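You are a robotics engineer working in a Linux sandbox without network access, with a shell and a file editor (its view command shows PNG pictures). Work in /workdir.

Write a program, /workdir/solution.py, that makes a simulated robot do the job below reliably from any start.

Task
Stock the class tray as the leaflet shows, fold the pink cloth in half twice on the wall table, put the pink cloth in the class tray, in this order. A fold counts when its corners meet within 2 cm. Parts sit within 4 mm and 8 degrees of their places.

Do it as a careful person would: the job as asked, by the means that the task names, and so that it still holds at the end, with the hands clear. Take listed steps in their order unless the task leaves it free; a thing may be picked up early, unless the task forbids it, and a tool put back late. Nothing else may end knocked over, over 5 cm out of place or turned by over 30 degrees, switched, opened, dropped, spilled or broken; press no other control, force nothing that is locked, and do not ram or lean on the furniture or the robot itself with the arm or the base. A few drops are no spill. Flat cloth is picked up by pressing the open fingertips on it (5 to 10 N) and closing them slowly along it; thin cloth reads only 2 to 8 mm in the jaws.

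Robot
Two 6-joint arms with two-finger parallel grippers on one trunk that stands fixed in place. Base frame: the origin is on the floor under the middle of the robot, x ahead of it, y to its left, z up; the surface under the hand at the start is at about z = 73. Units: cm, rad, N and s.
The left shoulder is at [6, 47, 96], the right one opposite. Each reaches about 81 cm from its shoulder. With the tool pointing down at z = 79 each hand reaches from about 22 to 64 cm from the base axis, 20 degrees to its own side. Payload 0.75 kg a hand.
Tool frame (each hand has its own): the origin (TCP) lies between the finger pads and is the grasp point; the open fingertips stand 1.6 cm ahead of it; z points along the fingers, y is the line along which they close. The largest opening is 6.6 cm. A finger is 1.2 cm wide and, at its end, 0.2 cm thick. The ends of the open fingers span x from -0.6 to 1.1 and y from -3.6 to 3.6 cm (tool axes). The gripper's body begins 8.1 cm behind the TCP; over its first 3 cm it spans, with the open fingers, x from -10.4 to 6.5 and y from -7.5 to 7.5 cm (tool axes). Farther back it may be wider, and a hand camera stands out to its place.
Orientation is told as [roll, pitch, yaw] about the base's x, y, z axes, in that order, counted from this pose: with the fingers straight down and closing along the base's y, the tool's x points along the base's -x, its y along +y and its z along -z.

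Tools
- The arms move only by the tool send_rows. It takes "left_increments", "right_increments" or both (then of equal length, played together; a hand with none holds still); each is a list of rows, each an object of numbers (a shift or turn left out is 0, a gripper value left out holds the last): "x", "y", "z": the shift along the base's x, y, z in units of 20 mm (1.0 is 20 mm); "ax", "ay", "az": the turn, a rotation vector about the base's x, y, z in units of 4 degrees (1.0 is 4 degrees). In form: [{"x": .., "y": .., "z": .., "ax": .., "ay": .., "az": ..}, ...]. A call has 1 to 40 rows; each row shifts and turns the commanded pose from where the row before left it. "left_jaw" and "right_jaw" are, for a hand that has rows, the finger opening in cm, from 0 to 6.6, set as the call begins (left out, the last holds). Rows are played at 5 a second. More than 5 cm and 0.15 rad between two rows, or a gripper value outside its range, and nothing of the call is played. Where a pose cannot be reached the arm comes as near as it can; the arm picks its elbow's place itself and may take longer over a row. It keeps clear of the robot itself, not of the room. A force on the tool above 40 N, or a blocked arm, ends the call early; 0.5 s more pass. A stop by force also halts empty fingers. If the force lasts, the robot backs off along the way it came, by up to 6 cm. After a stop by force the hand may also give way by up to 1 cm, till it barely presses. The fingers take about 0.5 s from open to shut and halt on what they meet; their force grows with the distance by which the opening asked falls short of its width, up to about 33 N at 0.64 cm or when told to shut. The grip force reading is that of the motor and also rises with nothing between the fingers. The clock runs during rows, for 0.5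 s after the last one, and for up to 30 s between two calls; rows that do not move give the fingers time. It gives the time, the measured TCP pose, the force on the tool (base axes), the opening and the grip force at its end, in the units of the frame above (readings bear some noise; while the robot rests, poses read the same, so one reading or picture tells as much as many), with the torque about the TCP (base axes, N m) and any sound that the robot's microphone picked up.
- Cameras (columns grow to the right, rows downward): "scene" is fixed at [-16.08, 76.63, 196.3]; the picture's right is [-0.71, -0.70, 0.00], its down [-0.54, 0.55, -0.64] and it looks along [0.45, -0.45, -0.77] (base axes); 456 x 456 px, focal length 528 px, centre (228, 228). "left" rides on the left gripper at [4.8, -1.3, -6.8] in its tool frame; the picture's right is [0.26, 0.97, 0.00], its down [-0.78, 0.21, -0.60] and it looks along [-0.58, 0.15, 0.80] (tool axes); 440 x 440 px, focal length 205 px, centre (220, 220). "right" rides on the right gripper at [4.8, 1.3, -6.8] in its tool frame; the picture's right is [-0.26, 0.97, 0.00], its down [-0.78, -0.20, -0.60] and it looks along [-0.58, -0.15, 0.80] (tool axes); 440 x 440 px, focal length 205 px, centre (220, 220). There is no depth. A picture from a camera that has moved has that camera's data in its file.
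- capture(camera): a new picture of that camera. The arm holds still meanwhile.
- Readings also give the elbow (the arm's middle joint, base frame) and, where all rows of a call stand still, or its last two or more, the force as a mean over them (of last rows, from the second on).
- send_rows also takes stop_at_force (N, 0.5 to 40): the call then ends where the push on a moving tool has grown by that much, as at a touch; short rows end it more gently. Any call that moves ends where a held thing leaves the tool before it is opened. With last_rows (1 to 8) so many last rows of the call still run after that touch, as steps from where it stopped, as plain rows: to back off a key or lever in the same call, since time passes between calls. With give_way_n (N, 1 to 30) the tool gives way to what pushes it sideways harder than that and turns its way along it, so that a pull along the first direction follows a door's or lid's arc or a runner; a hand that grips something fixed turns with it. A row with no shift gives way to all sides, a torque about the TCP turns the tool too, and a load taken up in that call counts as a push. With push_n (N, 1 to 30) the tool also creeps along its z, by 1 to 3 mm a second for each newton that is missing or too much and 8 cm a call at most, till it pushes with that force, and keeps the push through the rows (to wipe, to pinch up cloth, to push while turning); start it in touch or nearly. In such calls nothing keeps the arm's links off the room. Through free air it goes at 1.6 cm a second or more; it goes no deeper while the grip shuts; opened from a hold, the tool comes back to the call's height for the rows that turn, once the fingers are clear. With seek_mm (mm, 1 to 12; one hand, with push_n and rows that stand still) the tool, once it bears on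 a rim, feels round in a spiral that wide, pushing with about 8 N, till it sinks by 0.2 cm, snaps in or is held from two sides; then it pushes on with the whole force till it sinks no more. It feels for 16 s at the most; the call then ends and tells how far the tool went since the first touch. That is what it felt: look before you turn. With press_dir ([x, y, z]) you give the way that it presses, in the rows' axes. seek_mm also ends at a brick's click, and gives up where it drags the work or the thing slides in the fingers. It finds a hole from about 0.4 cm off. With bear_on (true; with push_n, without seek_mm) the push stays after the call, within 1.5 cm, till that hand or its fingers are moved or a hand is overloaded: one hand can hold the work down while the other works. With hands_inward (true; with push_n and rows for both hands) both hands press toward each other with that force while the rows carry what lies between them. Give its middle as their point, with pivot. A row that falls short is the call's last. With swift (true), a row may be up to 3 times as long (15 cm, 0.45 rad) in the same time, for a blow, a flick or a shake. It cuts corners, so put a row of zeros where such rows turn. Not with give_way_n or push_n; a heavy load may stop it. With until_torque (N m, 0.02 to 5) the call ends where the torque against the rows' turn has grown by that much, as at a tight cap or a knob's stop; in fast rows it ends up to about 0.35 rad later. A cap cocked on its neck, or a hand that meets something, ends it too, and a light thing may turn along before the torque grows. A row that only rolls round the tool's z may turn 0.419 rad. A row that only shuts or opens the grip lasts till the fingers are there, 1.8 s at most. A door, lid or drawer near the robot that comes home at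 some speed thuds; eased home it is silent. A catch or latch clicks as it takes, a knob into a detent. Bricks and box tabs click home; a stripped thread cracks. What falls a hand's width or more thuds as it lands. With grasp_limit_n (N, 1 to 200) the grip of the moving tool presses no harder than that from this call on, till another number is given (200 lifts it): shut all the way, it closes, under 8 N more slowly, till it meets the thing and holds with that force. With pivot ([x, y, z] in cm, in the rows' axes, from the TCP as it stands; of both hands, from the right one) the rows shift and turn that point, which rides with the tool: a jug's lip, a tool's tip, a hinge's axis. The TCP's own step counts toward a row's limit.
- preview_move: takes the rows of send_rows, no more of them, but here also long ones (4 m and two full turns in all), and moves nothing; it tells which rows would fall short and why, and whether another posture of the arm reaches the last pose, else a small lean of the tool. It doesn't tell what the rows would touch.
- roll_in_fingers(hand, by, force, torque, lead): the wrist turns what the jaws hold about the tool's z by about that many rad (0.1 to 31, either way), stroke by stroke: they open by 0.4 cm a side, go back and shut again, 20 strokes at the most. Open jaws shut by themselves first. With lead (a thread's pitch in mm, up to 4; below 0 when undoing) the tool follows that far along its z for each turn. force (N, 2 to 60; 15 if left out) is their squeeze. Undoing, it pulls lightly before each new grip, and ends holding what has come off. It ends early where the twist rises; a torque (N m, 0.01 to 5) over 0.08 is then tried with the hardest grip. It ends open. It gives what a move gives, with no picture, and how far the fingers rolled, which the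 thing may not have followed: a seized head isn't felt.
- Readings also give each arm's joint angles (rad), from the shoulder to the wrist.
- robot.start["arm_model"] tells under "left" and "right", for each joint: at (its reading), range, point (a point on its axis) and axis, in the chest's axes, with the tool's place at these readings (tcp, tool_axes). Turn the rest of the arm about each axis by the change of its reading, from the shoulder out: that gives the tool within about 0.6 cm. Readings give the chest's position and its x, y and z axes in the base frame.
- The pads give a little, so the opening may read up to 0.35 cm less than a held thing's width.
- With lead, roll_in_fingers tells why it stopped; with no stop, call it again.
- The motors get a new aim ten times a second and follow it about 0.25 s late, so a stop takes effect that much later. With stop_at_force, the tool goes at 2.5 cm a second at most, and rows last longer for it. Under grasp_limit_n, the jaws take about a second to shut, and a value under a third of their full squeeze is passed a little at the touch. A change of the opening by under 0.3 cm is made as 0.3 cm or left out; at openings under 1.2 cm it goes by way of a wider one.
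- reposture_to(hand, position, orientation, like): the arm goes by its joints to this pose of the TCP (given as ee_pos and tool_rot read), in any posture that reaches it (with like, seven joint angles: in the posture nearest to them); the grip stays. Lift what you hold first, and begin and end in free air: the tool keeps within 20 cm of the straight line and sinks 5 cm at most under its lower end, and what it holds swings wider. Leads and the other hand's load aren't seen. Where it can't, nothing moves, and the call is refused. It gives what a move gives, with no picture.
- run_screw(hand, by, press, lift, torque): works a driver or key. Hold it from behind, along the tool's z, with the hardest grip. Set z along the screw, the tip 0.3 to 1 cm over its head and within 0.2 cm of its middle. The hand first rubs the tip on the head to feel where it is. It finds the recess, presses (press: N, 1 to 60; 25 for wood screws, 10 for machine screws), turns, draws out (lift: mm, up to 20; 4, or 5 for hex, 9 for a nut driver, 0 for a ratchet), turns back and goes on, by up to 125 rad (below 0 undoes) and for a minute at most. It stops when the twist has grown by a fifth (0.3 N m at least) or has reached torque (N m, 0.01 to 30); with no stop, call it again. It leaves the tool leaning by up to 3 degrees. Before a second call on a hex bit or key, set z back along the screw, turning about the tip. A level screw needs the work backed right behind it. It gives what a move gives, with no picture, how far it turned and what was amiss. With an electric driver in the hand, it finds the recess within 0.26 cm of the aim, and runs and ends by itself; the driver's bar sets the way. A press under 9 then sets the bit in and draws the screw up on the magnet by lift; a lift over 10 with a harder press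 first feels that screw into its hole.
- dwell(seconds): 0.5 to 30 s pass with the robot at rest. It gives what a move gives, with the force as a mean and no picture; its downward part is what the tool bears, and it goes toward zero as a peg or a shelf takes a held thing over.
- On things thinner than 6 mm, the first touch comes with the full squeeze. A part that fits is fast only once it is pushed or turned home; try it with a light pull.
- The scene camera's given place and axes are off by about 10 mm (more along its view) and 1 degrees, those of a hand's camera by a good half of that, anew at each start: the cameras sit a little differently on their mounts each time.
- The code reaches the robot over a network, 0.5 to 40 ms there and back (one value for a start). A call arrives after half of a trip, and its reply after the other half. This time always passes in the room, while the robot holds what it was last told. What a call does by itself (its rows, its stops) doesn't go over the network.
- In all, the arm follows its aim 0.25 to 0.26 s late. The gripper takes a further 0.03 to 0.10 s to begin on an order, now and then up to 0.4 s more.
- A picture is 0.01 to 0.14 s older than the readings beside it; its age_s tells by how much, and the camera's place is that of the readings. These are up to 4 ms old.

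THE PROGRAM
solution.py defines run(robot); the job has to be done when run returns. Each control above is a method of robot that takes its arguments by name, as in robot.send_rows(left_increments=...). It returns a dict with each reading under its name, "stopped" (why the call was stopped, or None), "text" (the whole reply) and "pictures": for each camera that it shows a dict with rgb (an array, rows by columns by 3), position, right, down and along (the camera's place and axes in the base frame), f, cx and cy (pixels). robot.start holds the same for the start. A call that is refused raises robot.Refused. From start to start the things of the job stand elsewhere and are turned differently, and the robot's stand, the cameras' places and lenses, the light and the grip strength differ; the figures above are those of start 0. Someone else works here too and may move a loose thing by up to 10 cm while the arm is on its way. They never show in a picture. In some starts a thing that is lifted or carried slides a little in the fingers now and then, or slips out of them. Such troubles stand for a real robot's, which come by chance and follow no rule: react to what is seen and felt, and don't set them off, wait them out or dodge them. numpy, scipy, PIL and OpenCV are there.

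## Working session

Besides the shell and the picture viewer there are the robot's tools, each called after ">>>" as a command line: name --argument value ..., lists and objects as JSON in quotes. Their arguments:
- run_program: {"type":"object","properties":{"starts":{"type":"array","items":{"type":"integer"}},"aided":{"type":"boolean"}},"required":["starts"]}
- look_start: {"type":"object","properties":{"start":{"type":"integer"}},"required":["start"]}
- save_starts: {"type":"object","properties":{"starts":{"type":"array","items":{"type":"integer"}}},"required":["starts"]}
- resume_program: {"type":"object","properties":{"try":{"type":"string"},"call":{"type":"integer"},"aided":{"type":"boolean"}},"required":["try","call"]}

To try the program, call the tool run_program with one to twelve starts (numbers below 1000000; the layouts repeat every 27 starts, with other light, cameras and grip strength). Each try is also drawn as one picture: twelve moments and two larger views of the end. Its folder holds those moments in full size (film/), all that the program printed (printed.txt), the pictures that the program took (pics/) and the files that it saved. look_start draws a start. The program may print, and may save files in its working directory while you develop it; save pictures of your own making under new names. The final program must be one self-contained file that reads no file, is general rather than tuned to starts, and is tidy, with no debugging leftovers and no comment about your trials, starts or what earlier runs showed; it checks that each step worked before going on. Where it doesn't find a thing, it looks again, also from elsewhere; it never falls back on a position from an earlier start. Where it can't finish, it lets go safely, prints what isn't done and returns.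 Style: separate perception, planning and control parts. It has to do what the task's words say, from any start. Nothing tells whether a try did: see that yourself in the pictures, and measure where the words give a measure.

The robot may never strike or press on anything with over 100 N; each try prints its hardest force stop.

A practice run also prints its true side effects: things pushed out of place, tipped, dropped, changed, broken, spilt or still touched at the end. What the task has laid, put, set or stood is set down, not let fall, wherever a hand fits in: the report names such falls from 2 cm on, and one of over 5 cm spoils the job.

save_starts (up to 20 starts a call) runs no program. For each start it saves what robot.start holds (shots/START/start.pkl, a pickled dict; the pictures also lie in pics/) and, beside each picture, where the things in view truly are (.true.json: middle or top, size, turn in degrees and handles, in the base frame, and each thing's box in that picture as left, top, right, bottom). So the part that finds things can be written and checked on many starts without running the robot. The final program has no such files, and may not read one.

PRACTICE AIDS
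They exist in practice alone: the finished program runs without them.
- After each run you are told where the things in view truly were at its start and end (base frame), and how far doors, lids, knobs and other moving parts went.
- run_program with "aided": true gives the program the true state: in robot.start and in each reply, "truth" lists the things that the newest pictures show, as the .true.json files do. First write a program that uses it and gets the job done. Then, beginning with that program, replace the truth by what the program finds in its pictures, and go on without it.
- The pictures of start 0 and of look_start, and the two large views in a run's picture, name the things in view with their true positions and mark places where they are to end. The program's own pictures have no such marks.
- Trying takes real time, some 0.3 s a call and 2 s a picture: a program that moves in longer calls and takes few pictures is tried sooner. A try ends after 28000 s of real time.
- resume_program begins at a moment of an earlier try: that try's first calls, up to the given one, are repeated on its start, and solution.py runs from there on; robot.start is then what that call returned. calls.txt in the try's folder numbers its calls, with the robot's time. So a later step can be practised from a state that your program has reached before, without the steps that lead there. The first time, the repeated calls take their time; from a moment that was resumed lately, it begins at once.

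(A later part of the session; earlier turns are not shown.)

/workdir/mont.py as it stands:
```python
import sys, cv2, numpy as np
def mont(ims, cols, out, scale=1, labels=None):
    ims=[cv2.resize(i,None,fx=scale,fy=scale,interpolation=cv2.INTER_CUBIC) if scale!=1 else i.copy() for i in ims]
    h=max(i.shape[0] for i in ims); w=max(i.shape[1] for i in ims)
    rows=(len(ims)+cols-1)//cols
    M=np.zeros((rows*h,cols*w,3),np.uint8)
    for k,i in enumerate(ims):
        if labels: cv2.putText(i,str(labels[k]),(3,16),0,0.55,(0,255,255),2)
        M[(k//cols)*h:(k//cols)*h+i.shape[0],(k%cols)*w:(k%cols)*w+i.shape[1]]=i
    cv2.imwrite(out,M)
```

View /workdir/v/b.png

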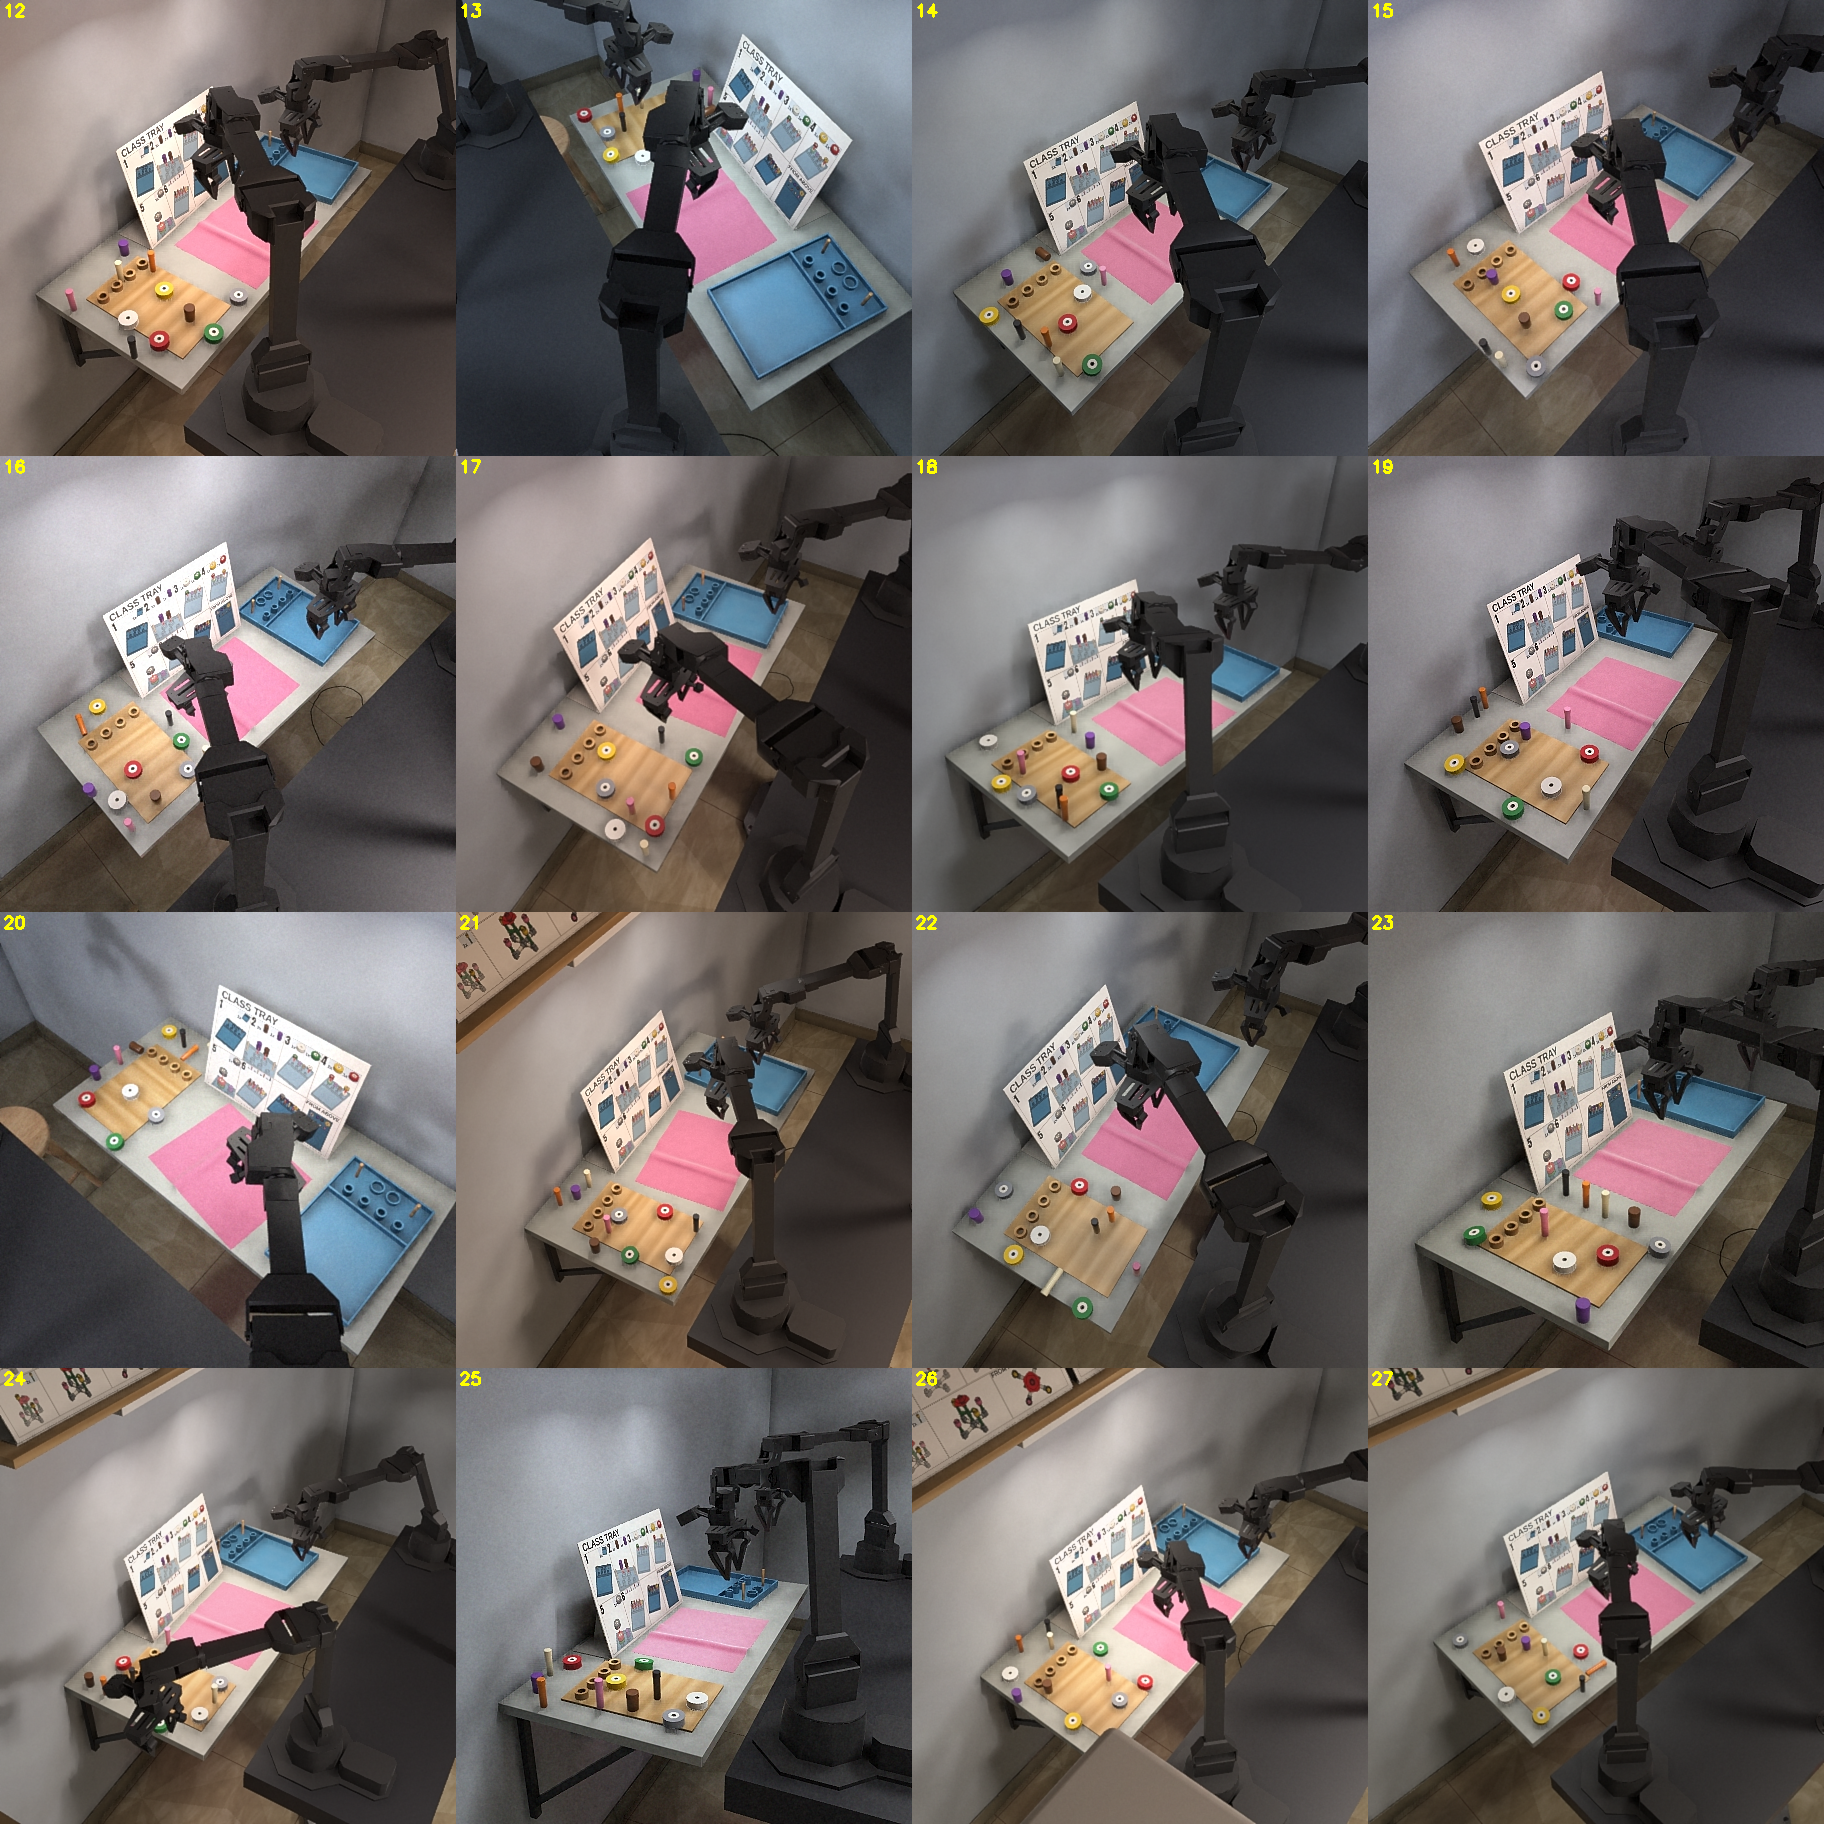

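```bash
cd /workdir; python3 -c "
import json, numpy as np
for i in range(27):
    T={}
    for c in ('scene','left','right'):
        for t in json.load(open(f'shots/{i}/pics/000_{c}.true.json'))['things']:
            if 'centre' in t: T[(t['name'],tuple(t['centre']))]=t
    o=f'{i:2d} '
    P=[t for t in T.values() if t['name'] in('ribbon spool','stamen tube','tint pot')]
    for t in P:
        c=t['centre']
        o+=f\" {t['name'].split()[1][0]}({c[0]:.0f},{c[1]:.0f},{c[2]:.1f}\"+(f\" T{t['tilt']}\" if t['tilt'] else '')+')'
    C=np.array([t['centre'][:2] for t in P]); D=np.linalg.norm(C[:,None]-C[None],axis=2)+np.eye(len(C))*99
    print(o,len(P),round(D.min(),1), set(t['name'] for t in T.values())-{'ribbon spool','stamen tube','tint pot','class tray','pink cloth'})
"
cat > solution.py <<'E'
import numpy as np, pickle, time
from scipy.spatial.transform import Rotation as Rot
R0=np.diag([-1.,1,-1])
def rot_of(rpy): return Rot.from_euler('xyz',rpy).as_matrix()@R0
def tool(az,tilt,roll=0):
    return Rot.from_euler('z',az,degrees=True).as_matrix()@Rot.from_euler('y',-tilt,degrees=True).as_matrix()@Rot.from_euler('z',roll,degrees=True).as_matrix()@R0
LOG=[]
class A:
    def __init__(s,robot):
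        s.r=robot; s.last=robot.start
        s.cmd={h:(np.array(s.last[h+'_ee_pos']),rot_of(s.last[h+'_tool_rot'])) for h in('left','right')}
    def pose(s,h): return np.array(s.last[h+'_ee_pos']),rot_of(s.last[h+'_tool_rot'])
    def go(s,h,p,R,step=3.5,**kw):
        p0,Q=s.cmd[h]; p=np.array(p,float)
        rv=Rot.from_matrix(R@Q.T).as_rotvec()
        n=int(max(1,np.ceil(np.linalg.norm(p-p0)/step),np.ceil(np.linalg.norm(rv)/0.13)))
        d=(p-p0)/n/2; a=np.degrees(rv)/n/4
        rows=[dict(x=d[0],y=d[1],z=d[2],ax=a[0],ay=a[1],az=a[2])]*n
        t=time.time()
        s.last=s.r.send_rows(**{h+'_increments':rows},**kw)
        s.cmd[h]=(p,R)
        pm,Rm=s.pose(h)
        print(h,'go',p,'err',np.round(pm-p,2),np.round(np.degrees(Rot.from_matrix(Rm@R.T).as_rotvec()),2),s.last['stopped'],list(s.last.get('pictures',{})),'F',s.last[h+'_contact_force'],'t',s.last['t'],round(time.time()-t,2))
        LOG.append(s.last)
    def cap(s,c):
        t=time.time()
        r=s.r.capture(camera=c); LOG.append(r); print('cap',c,list(r),round(time.time()-t,2)); return r
def run(robot):
    a=A(robot)
    a.go('right',[35,-30,100],tool(0,0))
    print(a.last['text'])
    r=a.cap('right'); print(r['text'])
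    a.go('left',[40,12,100],tool(0,25))
    a.cap('left')
    a.go('left',[52,12,95],tool(0,35))
    a.cap('left')
    a.go('left',[56,14,92],tool(0,35))
    a.cap('left')
    a.go('left',[56,8,86],tool(-10,35))
    a.cap('left')
    a.go('left',[40,35,100],tool(0,0))
    a.cap('left')
    a.go('right',[52,0,95],tool(10,35))
    a.cap('right')
    a.go('right',[56,-2,88],tool(10,35))
    a.cap('right')
    a.go('right',[50,-30,95],tool(0,0))
    a.cap('right')
    a.go('right',[58,-30,84],tool(0,0))
    a.cap('right')
    a.go('right',[62,-30,84],tool(15,20))
    a.cap('right')
    a.go('right',[50,-30,95],tool(0,0))
    a.cap('scene')
    pickle.dump(LOG,open('log.pkl','wb'))
E
```

```text
 0  s(44,38,74.5) s(48,51,74.2 T8) s(45,26,73.9) s(36,48,74.4 T15) s(73,49,73.9) t(35,34,76.4) t(38,26,73.9 T89) t(52,34,77.0) t(72,34,76.4) p(58,36,75.7) p(60,44,75.7) 11 6.3 set()
 1  s(36,44,74.3 T12) s(54,52,73.9) s(40,51,74.2 T8) s(49,33,74.5) s(41,26,73.9) t(76,39,76.4) t(57,26,73.9 T89) t(60,52,76.4) t(47,26,76.4) p(74,48,75.1) p(53,40,75.7) 11 6.3 {'parts board'}
 2  s(52,57,73.9) s(74,44,73.9) s(38,32,73.9) s(51,50,74.5) s(73,52,73.9) t(74,37,76.4) t(34,54,76.4) t(52,31,76.4) t(67,40,77.0) p(63,31,75.1) p(40,46,75.7) 11 7.2 set()
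 3  s(51,30,74.5) s(44,42,74.5) s(43,28,74.3 T11) s(66,30,73.9) s(69,39,73.9) t(32,31,77.0) t(36,30,77.0) t(49,52,76.4) t(70,50,76.4) p(34,53,75.1) p(42,52,75.1) 11 4.8 {'parts board'}
 4  s(73,34,73.9) s(46,51,74.2 T8) s(38,48,74.5) s(56,44,74.5) s(56,30,74.5) t(56,36,77.0) t(64,52,76.4) t(33,34,76.4) t(58,52,76.4) p(74,43,75.1) p(72,53,75.1) 11 5.9 set()
 5  s(48,50,74.5) s(75,40,73.9) s(46,32,73.9) s(60,52,74.5) s(69,53,74.3 T10) t(55,31,76.4) t(53,41,77.0) t(42,58,73.8 T90) t(54,48,77.0) p(57,42,75.7) p(48,58,75.1) 11 4.2 {'parts board', 'leaflet'}
 6  s(31,23,74.2 T8) s(41,46,74.2 T9) s(30,38,74.3 T10) s(70,35,73.9) s(54,48,73.9) t(45,30,77.0) t(66,32,73.8 T89) t(54,26,77.0) t(44,36,77.0) p(32,30,75.7) p(68,42,75.1) 11 4.7 {'parts board'}
 7  s(42,41,74.5) s(69,44,73.9) s(33,50,74.5) s(31,57,73.9) s(53,47,74.5) t(53,30,76.4) t(38,56,76.4) t(52,41,77.0) t(69,54,76.4) p(44,56,75.1) p(47,31,74.3 T89) 11 5.7 {'parts board'}
 8  s(33,47,73.9) s(39,38,74.5) s(50,23,74.2 T9) s(44,49,73.9) s(51,32,74.5) t(29,40,76.4) t(34,29,77.0) t(68,40,76.4) t(34,38,77.0) p(44,30,75.7) p(39,27,75.7) 11 4.5 {'parts board'}
 9  s(43,26,73.9) s(48,45,74.5) s(39,32,74.5) s(58,38,74.5) s(57,48,74.5) t(77,38,76.4) t(66,31,77.0) t(37,51,76.4) t(72,34,76.4) p(61,31,75.7) p(70,52,75.1) 11 4.5 {'parts board'}
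10  s(36,25,74.3 T11) s(47,17,73.9) s(35,36,74.2 T9) s(57,22,74.5) s(59,31,74.5) t(71,27,73.8 T89) t(64,14,76.4) t(37,42,76.4) t(75,33,76.4) p(42,33,75.7) p(51,32,75.7) 11 6.6 set()
11  s(33,59,73.9) s(41,58,73.9) s(30,48,74.2 T9) s(67,44,73.9) s(37,46,74.5) t(56,43,77.0) t(46,46,77.0) t(62,51,77.0) t(47,30,76.4) p(33,32,74.3 T89) p(57,56,75.1) 11 6.9 {'leaflet'}
12  s(30,35,74.2 T9) s(49,43,74.5) s(39,44,74.5) s(48,31,74.5) s(32,22,73.9) t(41,50,76.4) t(55,27,77.0) t(60,34,77.0) t(63,48,76.4) p(66,26,75.1) p(37,34,75.7) 11 6.4 {'parts board'}
13  s(53,27,74.5) s(39,22,73.9) s(31,47,73.9) s(31,27,74.4 T14) s(34,35,74.5) t(39,35,77.0) t(42,43,77.0) t(48,41,77.0) t(68,32,76.4) p(69,44,75.1) p(65,29,74.3 T89) 11 3.9 {'parts board'}
14  s(36,45,74.3 T12) s(52,33,74.5) s(48,42,74.5) s(65,53,73.9) s(58,26,73.9) t(54,51,76.4) t(48,48,77.0) t(40,51,76.4) t(51,26,76.4) p(71,43,75.1) p(71,31,74.3 T89) 11 6.5 {'parts board'}
15  s(40,35,74.5) s(72,38,73.9) s(45,28,74.2 T8) s(53,41,74.5) s(35,49,74.2 T9) t(46,54,76.4) t(72,45,76.4) t(41,54,76.4) t(36,27,76.4) p(60,41,75.7) p(45,44,75.7) 11 5.0 {'parts board', 'leaflet'}
16  s(47,29,74.3 T10) s(46,51,74.2 T9) s(50,43,74.5) s(73,39,73.9) s(40,33,74.5) t(54,27,76.4) t(71,45,73.8 T89) t(39,27,76.4) t(38,52,76.4) p(53,54,75.1) p(40,44,75.7) 11 6.0 {'parts board', 'leaflet'}
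17  s(38,27,73.9) s(45,52,73.9) s(38,47,74.5) s(58,37,74.5) s(53,45,74.5) t(48,26,76.4) t(38,39,77.0) t(36,53,76.4) t(44,47,77.0) p(74,36,75.1) p(71,48,75.1) 11 5.7 {'parts board'}
18  s(38,36,74.5) s(75,45,73.9) s(49,39,74.5) s(59,52,73.9) s(52,50,74.3 T10) t(43,47,77.0) t(40,49,77.0) t(62,26,76.4) t(59,46,77.0) p(54,27,75.1) p(46,31,75.7) 11 3.9 {'parts board'}
19  s(43,57,73.9) s(39,49,74.5) s(37,36,74.5) s(62,55,74.4 T12) s(54,44,74.5) t(71,39,76.4) t(72,35,76.4) t(30,48,76.4) t(47,29,76.4) p(54,38,75.7) p(71,45,75.1) 11 3.9 {'parts board'}
20  s(35,26,74.2 T9) s(49,35,74.5) s(39,43,74.5) s(74,44,73.9) s(48,24,74.3 T11) t(73,37,76.4) t(71,33,73.8 T89) t(55,47,76.4) p(47,48,75.1) p(62,47,74.3 T89) 10 3.9 {'leaflet'}
21  s(44,44,74.5 T15) s(33,39,74.5) s(42,28,74.5) s(30,47,73.9) s(53,35,74.5) t(32,29,77.0) t(71,39,76.4) t(67,29,76.4) t(53,40,77.0) p(68,34,75.1) p(53,46,75.1) 11 5.0 {'leaflet'}
22  s(35,59,73.9) s(54,50,74.5) s(53,34,74.3 T11) s(57,57,73.9) s(70,45,73.9) t(43,42,77.0) t(41,37,77.0) t(45,57,73.8 T89) t(29,46,76.4) p(71,54,75.1) p(43,31,75.1) 11 4.7 {'leaflet'}
23  s(70,58,74.3 T12) s(49,54,74.5) s(43,48,74.5) s(74,46,73.9) s(35,40,74.2 T9) t(62,34,76.4) t(56,36,76.4) t(50,36,76.4) t(58,49,77.0) p(39,63,75.1) p(44,35,75.1) 11 5.4 {'parts board'}
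24  s(47,53,73.9) s(39,45,74.5) s(69,40,74.2 T9) s(40,33,74.5) t(62,45,77.0) t(67,51,76.4) t(39,39,77.0) t(63,26,76.4) p(73,51,75.1) 9 6.0 {'leaflet'}
25  s(52,20,74.4 T14) s(34,30,74.5) s(69,25,73.9) s(54,30,74.5) s(36,38,74.5) t(43,31,77.0) t(65,42,76.4) t(72,31,76.4) t(53,39,77.0) p(70,38,75.1) p(46,37,75.7) 11 6.3 {'parts board'}
26  s(58,26,73.9) s(72,50,73.9) s(40,28,74.2 T9) s(47,50,74.3 T10) s(41,37,74.5) t(74,31,76.4) t(76,41,76.4) t(70,35,76.4) t(49,33,77.0) p(65,54,75.1) p(60,47,75.7) 11 5.5 {'parts board'}
```

>>> run_program --starts '[0]' --aided true

```text
start 0: the program ran to its end; ended at 19 s after 24 calls; force stops 0; side effects: none; picture: runs/003_start0/film.png
truly, at the start (base frame, cm): class tray middle [53.4, -29.7, 76.4], turned -93.0 degrees; ribbon spool middle [43.7, 37.9, 74.5], turned 152.0 degrees; ribbon spool middle [48.1, 51.1, 74.2], turned -62.0 degrees; ribbon spool middle [45.3, 25.8, 73.9], turned 90.0 degrees; ribbon spool middle [36.4, 48.5, 74.4], turned -161.0 degrees; ribbon spool middle [73.2, 49.2, 73.9], turned -35.0 degrees; stamen tube middle [35.3, 34.2, 76.4], turned -33.0 degrees; stamen tube middle [38.0, 26.5, 73.9], turned 175.0 degrees; stamen tube middle [51.9, 33.8, 77.0], turned -110.0 degrees; stamen tube middle [72.5, 34.0, 76.4], turned -66.0 degrees; tint pot middle [57.7, 36.3, 75.7], turned -70.0 degrees; tint pot middle [59.5, 43.9, 75.7], turned 123.0 degrees; pink cloth middle [49.1, 2.8, 73.1], its own corners [[35.4, 19.5, 73.1], [35.0, -13.7, 73.1], [62.6, -13.5, 73.1], [63.2, 18.7, 73.1]], 98% lying open; wall table top [56.0, 5.0, 73.0], turned -90.0 degrees; class tray top [47.6, -29.4, 73.5], turned -93.0 degrees
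truly, at the end (base frame, cm): class tray middle [53.4, -29.7, 76.4], turned -93.0 degrees; ribbon spool middle [43.7, 37.9, 74.5], turned 152.0 degrees; ribbon spool middle [48.1, 51.1, 74.2], turned -62.0 degrees; ribbon spool middle [45.3, 25.8, 73.9], turned 90.0 degrees; ribbon spool middle [36.4, 48.5, 74.4], turned -161.0 degrees; ribbon spool middle [73.2, 49.2, 73.9], turned -35.0 degrees; stamen tube middle [35.3, 34.2, 76.4], turned -33.0 degrees; stamen tube middle [38.0, 26.5, 73.9], turned 175.0 degrees; stamen tube middle [51.9, 33.8, 77.0], turned -110.0 degrees; stamen tube middle [72.5, 34.0, 76.4], turned -66.0 degrees; tint pot middle [57.7, 36.3, 75.7], turned -70.0 degrees; tint pot middle [59.5, 43.9, 75.7], turned 123.0 degrees; pink cloth middle [49.1, 2.8, 73.1], its own corners [[35.4, 19.5, 73.1], [35.0, -13.7, 73.1], [62.6, -13.5, 73.1], [63.2, 18.7, 73.1]], 98% lying open; wall table top [56.0, 5.0, 73.0], turned -90.0 degrees; class tray top [47.6, -29.4, 73.5], turned -93.0 degrees; parts board middle [52.2, 39.5, 74.1], turned -90.0 degrees
les: [0.876, 0.124, 0.0, 1.379, 0.0, 1.649, 0.873]
left_elbow: [12.21, 39.59, 125.0]
right_ee_pos: [34.66, -29.86, 99.78]
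right_tool_rot: [-0.005, 0.017, -0.002]
right_contact_force: [9.6, 5.3, 2.7]
right_torque: [-0.21, 0.22, -0.04]
right_width: 6.6
right_gripper_force: 0.0
right_joint angles: [0.536, -0.049, 0.0, 1.84, 0.005, 1.37, 0.536]
right_elbow: [9.82, -44.72, 126.3]
right joints allow a turn about the tool's z of: [2.443, -3.491]
chest position: [-0.01, -0.01, 96.0]
chest axes: [[1.0, 0.0, 0.0], [0.0, 1.0, 0.0], [0.0, 0.0, 1.0]]
cap right ['stopped', 'text', 'taken', 'truth', 'pictures'] 1.0
taken
left go [ 40.  12. 100.] err [-0.15  0.03  0.69] [-0.52  0.19 -0.13] None [] F [1.7, -0.6, 5.7] t 3.0 1.8
cap left ['stopped', 'text', 'taken', 'truth', 'pictures'] 0.72
left go [52. 12. 95.] err [-0.44 -0.03 -0.29] [-0.09  0.62 -0.47] None [] F [-10.2, 8.7, 0.2] t 4.5 2.03
cap left ['stopped', 'text', 'taken', 'truth', 'pictures'] 0.74
left go [56. 14. 92.] err [-0.47  0.1  -0.18] [ 0.1   0.39 -0.34] None [] F [-11.5, 10.4, -0.6] t 5.4 1.38
cap left ['stopped', 'text', 'taken', 'truth', 'pictures'] 0.95
left go [56.  8. 86.] err [-0.33  0.51 -0.22] [-0.05  0.52 -0.01] None [] F [-12.5, 11.6, 1.3] t 6.5 1.35
cap left ['stopped', 'text', 'taken', 'truth', 'pictures'] 0.69
left go [ 40.  35. 100.] err [ 0.41 -0.39 -0.59] [-0.11  0.52  0.  ] None [] F [11.3, -4.1, 1.3] t 9.0 3.27
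cap left ['stopped', 'text', 'taken', 'truth', 'pictures'] 0.72
right go [52.  0. 95.] err [ 0.06 -0.28 -0.13] [0.55 0.67 0.25] None [] F [-10.9, -16.5, -3.3] t 11.6 3.34
cap right ['stopped', 'text', 'taken', 'truth', 'pictures'] 0.94
right go [56. -2. 88.] err [-0.37  0.12  0.32] [0.52 0.32 0.42] None [] F [-0.1, 0.0, 3.4] t 12.7 1.87
cap right ['stopped', 'text', 'taken', 'truth', 'pictures'] 0.69
right go [ 50. -30.  95.] err [-0.34  0.37 -1.09] [ 0.    0.92 -0.23] None [] F [12.4, 5.6, -1.2] t 15.0 2.81
cap right ['stopped', 'text', 'taken', 'truth', 'pictures'] 0.76
right go [ 58. -30.  84.] err [-1.08  0.    0.34] [ 0.52  0.57 -0.17] None [] F [-14.3, -4.5, 1.3] t 16.3 1.65
cap right ['stopped', 'text', 'taken', 'truth', 'pictures'] 0.75
right go [ 62. -30.  84.] err [-0.76 -0.14 -2.06] [0.28 2.75 0.23] None [] F [15.5, 6.3, -4.1] t 17.7 1.62
cap right ['stopped', 'text', 'taken', 'truth', 'pictures'] 1.02
right go [ 50. -30.  95.] err [ 0.2  -0.32 -1.16] [0.28 1.2  0.28] None [] F [13.7, 4.7, -0.8] t 19.2 1.6
cap scene ['stopped', 'text', 'taken', 'truth', 'pictures'] 0.78
```

```bash
cd /workdir; ls -R runs/003_start0 | head -80; head -30 runs/003_start0/printed.txt; python3 -c "
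from mont import *
import pickle,glob
L=pickle.load(open(glob.glob('runs/003_start0/**/log.pkl',recursive=True)[0],'rb'))
P=[list(r['pictures'].values())[0] for r in L if r.get('pictures')]
print(len(P))
mont([p['rgb'][...,::-1][::-1,::-1] for p in P],4,'v/b.png',1,list(range(len(P))))
print(L[1]['truth'])
"
```

```text
runs/003_start0:
calls.txt
film
film.png
log.pkl
pics
printed.txt
solution.py

runs/003_start0/film:
00_0s.png
01_0s.png
02_5s.png
03_5s.png
04_12s.png
05_12s.png
06_18s.png
07_18s.png
08_19s.png
09_19s.png
10_19s.png
11_19s.png

runs/003_start0/pics:
000_left.json
000_left.png
000_right.json
000_right.png
000_scene.json
000_scene.png
002_right.json
002_right.png
004_left.json
004_left.png
006_left.json
006_left.png
009_left.json
009_left.png
011_left.json
011_left.png
013_left.json
013_left.png
016_right.json
016_right.png
018_right.json
018_right.png
020_right.json
020_right.png
022_right.json
022_right.png
025_right.json
025_right.png
027_scene.json
027_scene.png
right go [ 35. -30. 100.] err [-0.34  0.14 -0.22] [-0.29  0.97 -0.11] None [] F [9.6, 5.3, 2.7] t 1.7 1.75
t: 1.7
left_ee_pos: [31.19, 16.84, 107.12]
left_tool_rot: [0.009, 0.007, -0.002]
left_contact_force: [-2.7, 3.3, -1.5]
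left_torque: [-0.18, -0.04, -0.02]
left_width: 6.6
left_gripper_force: 0.0
left_joint angles: [0.876, 0.124, 0.0, 1.379, 0.0, 1.649, 0.873]
left_elbow: [12.21, 39.59, 125.0]
right_ee_pos: [34.66, -29.86, 99.78]
right_tool_rot: [-0.005, 0.017, -0.002]
right_contact_force: [9.6, 5.3, 2.7]
right_torque: [-0.21, 0.22, -0.04]
right_width: 6.6
right_gripper_force: 0.0
right_joint angles: [0.536, -0.049, 0.0, 1.84, 0.005, 1.37, 0.536]
right_elbow: [9.82, -44.72, 126.3]
right joints allow a turn about the tool's z of: [2.443, -3.491]
chest position: [-0.01, -0.01, 96.0]
chest axes: [[1.0, 0.0, 0.0], [0.0, 1.0, 0.0], [0.0, 0.0, 1.0]]
cap right ['stopped', 'text', 'taken', 'truth', 'pictures'] 1.0
taken
left go [ 40.  12. 100.] err [-0.15  0.03  0.69] [-0.52  0.19 -0.13] None [] F [1.7, -0.6, 5.7] t 3.0 1.8
cap left ['stopped', 'text', 'taken', 'truth', 'pictures'] 0.72
left go [52. 12. 95.] err [-0.44 -0.03 -0.29] [-0.09  0.62 -0.47] None [] F [-10.2, 8.7, 0.2] t 4.5 2.03
cap left ['stopped', 'text', 'taken', 'truth', 'pictures'] 0.74
left go [56. 14. 92.] err [-0.47  0.1  -0.18] [ 0.1   0.39 -0.34] None [] F [-11.5, 10.4, -0.6] t 5.4 1.38
cap left ['stopped', 'text', 'taken', 'truth', 'pictures'] 0.95
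left go [56.  8. 86.] err [-0.33  0.51 -0.22] [-0.05  0.52 -0.01] None [] F [-12.5, 11.6, 1.3] t 6.5 1.35
12
[{'name': 'class tray', 'centre': [53.4, -29.7, 76.4], 'size': [23.0, 35.0, 6.8], 'yaw': -93.0, 'tilt': 0, 'foot_top_z': [73.0, 79.8]}, {'name': 'ribbon spool', 'centre': [43.7, 37.9, 74.5], 'size': [4.6, 4.4, 1.8], 'yaw': 152.0, 'tilt': 0, 'foot_top_z': [73.6, 75.4]}, {'name': 'ribbon spool', 'centre': [48.1, 51.1, 74.2], 'size': [4.6, 4.4, 1.8], 'yaw': -62.0, 'tilt': 8, 'foot_top_z': [72.9, 75.5]}, {'name': 'ribbon spool', 'centre': [45.3, 25.8, 73.9], 'size': [4.6, 4.4, 1.8], 'yaw': 90.0, 'tilt': 0, 'foot_top_z': [73.0, 74.8]}, {'name': 'ribbon spool', 'centre': [36.4, 48.5, 74.4], 'size': [4.6, 4.4, 1.8], 'yaw': -161.0, 'tilt': 15, 'foot_top_z': [72.8, 76.1]}, {'name': 'ribbon spool', 'centre': [73.2, 49.2, 73.9], 'size': [4.6, 4.4, 1.8], 'yaw': -35.0, 'tilt': 0, 'foot_top_z': [73.0, 74.8]}, {'name': 'stamen tube', 'centre': [35.3, 34.2, 76.4], 'size': [1.8, 1.8, 6.8], 'yaw': -33.0, 'tilt': 0, 'foot_top_z': [73.0, 79.8]}, {'name': 'stamen tube', 'centre': [38.0, 26.5, 73.9], 'size': [1.8, 1.8, 6.8], 'yaw': 175.0, 'tilt': 89, 'foot_top_z': [72.5, 75.2]}, {'name': 'stamen tube', 'centre': [51.9, 33.8, 77.0], 'size': [1.8, 1.8, 6.8], 'yaw': -110.0, 'tilt': 0, 'foot_top_z': [73.6, 80.4]}, {'name': 'stamen tube', 'centre': [72.5, 34.0, 76.4], 'size': [1.8, 1.8, 6.8], 'yaw': -66.0, 'tilt': 0, 'foot_top_z': [73.0, 79.8]}, {'name': 'tint pot', 'centre': [57.7, 36.3, 75.7], 'size': [2.7, 2.7, 4.2], 'yaw': -70.0, 'tilt': 0, 'foot_top_z': [73.6, 77.8]}, {'name': 'tint pot', 'centre': [59.5, 43.9, 75.7], 'size': [2.7, 2.7, 4.2], 'yaw': 123.0, 'tilt': 0, 'foot_top_z': [73.6, 77.8]}, {'name': 'pink cloth', 'centre': [49.1, 2.8, 73.1], 'corners': [[35.0, -13.7, 73.1], [62.6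, -13.5, 73.1], [63.2, 18.7, 73.1], [35.4, 19.5, 73.1]], 'top_z': 74.1, 'own_corners': [[35.4, 19.5, 73.1], [35.0, -13.7, 73.1], [62.6, -13.5, 73.1], [63.2, 18.7, 73.1]], 'lies_open': 0.98}, {'name': 'wall table', 'top': [56.0, 5.0, 73.0], 'size': [98.0, 45.7], 'yaw': -90.0}, {'name': 'class tray', 'top': [47.6, -29.4, 73.5], 'size': [22.0, 22.5], 'yaw': -93.0}]
```

View /workdir/v/b.png

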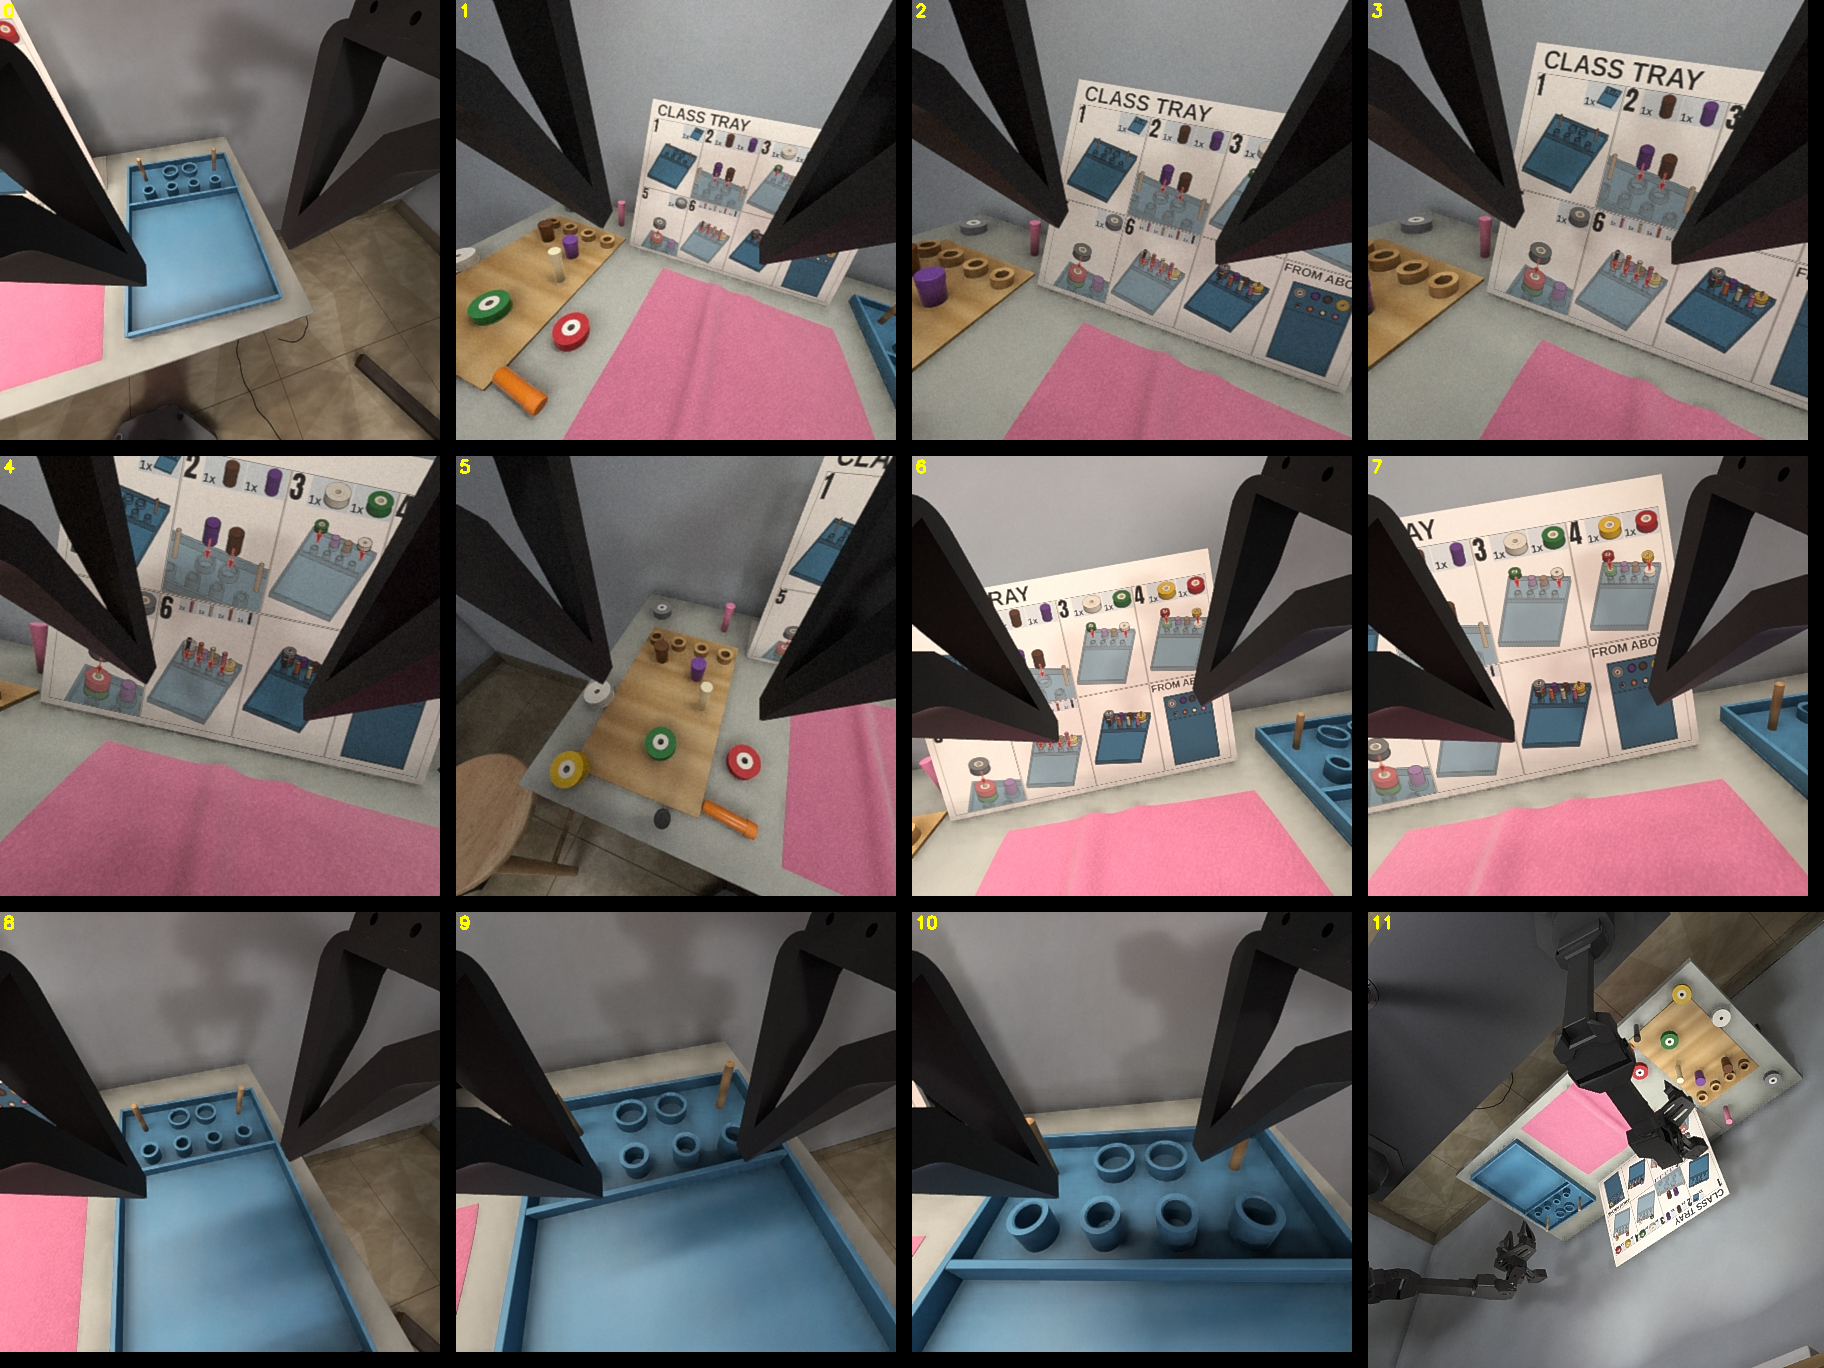

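```bash
cd /workdir; python3 -c "
from mont import *
import pickle,glob
L=pickle.load(open('runs/003_start0/log.pkl','rb'))
P=[list(r['pictures'].values())[0]['rgb'][...,::-1][::-1,::-1] for r in L if r.get('pictures')]
mont([P[4][0:330,90:420],P[7][20:350,20:350]],2,'v/b.png',3)
mont([P[3][170:340,130:420],P[2][190:400,150:440]],2,'v/c.png',3.4)
"
```

```text
(no output)
```

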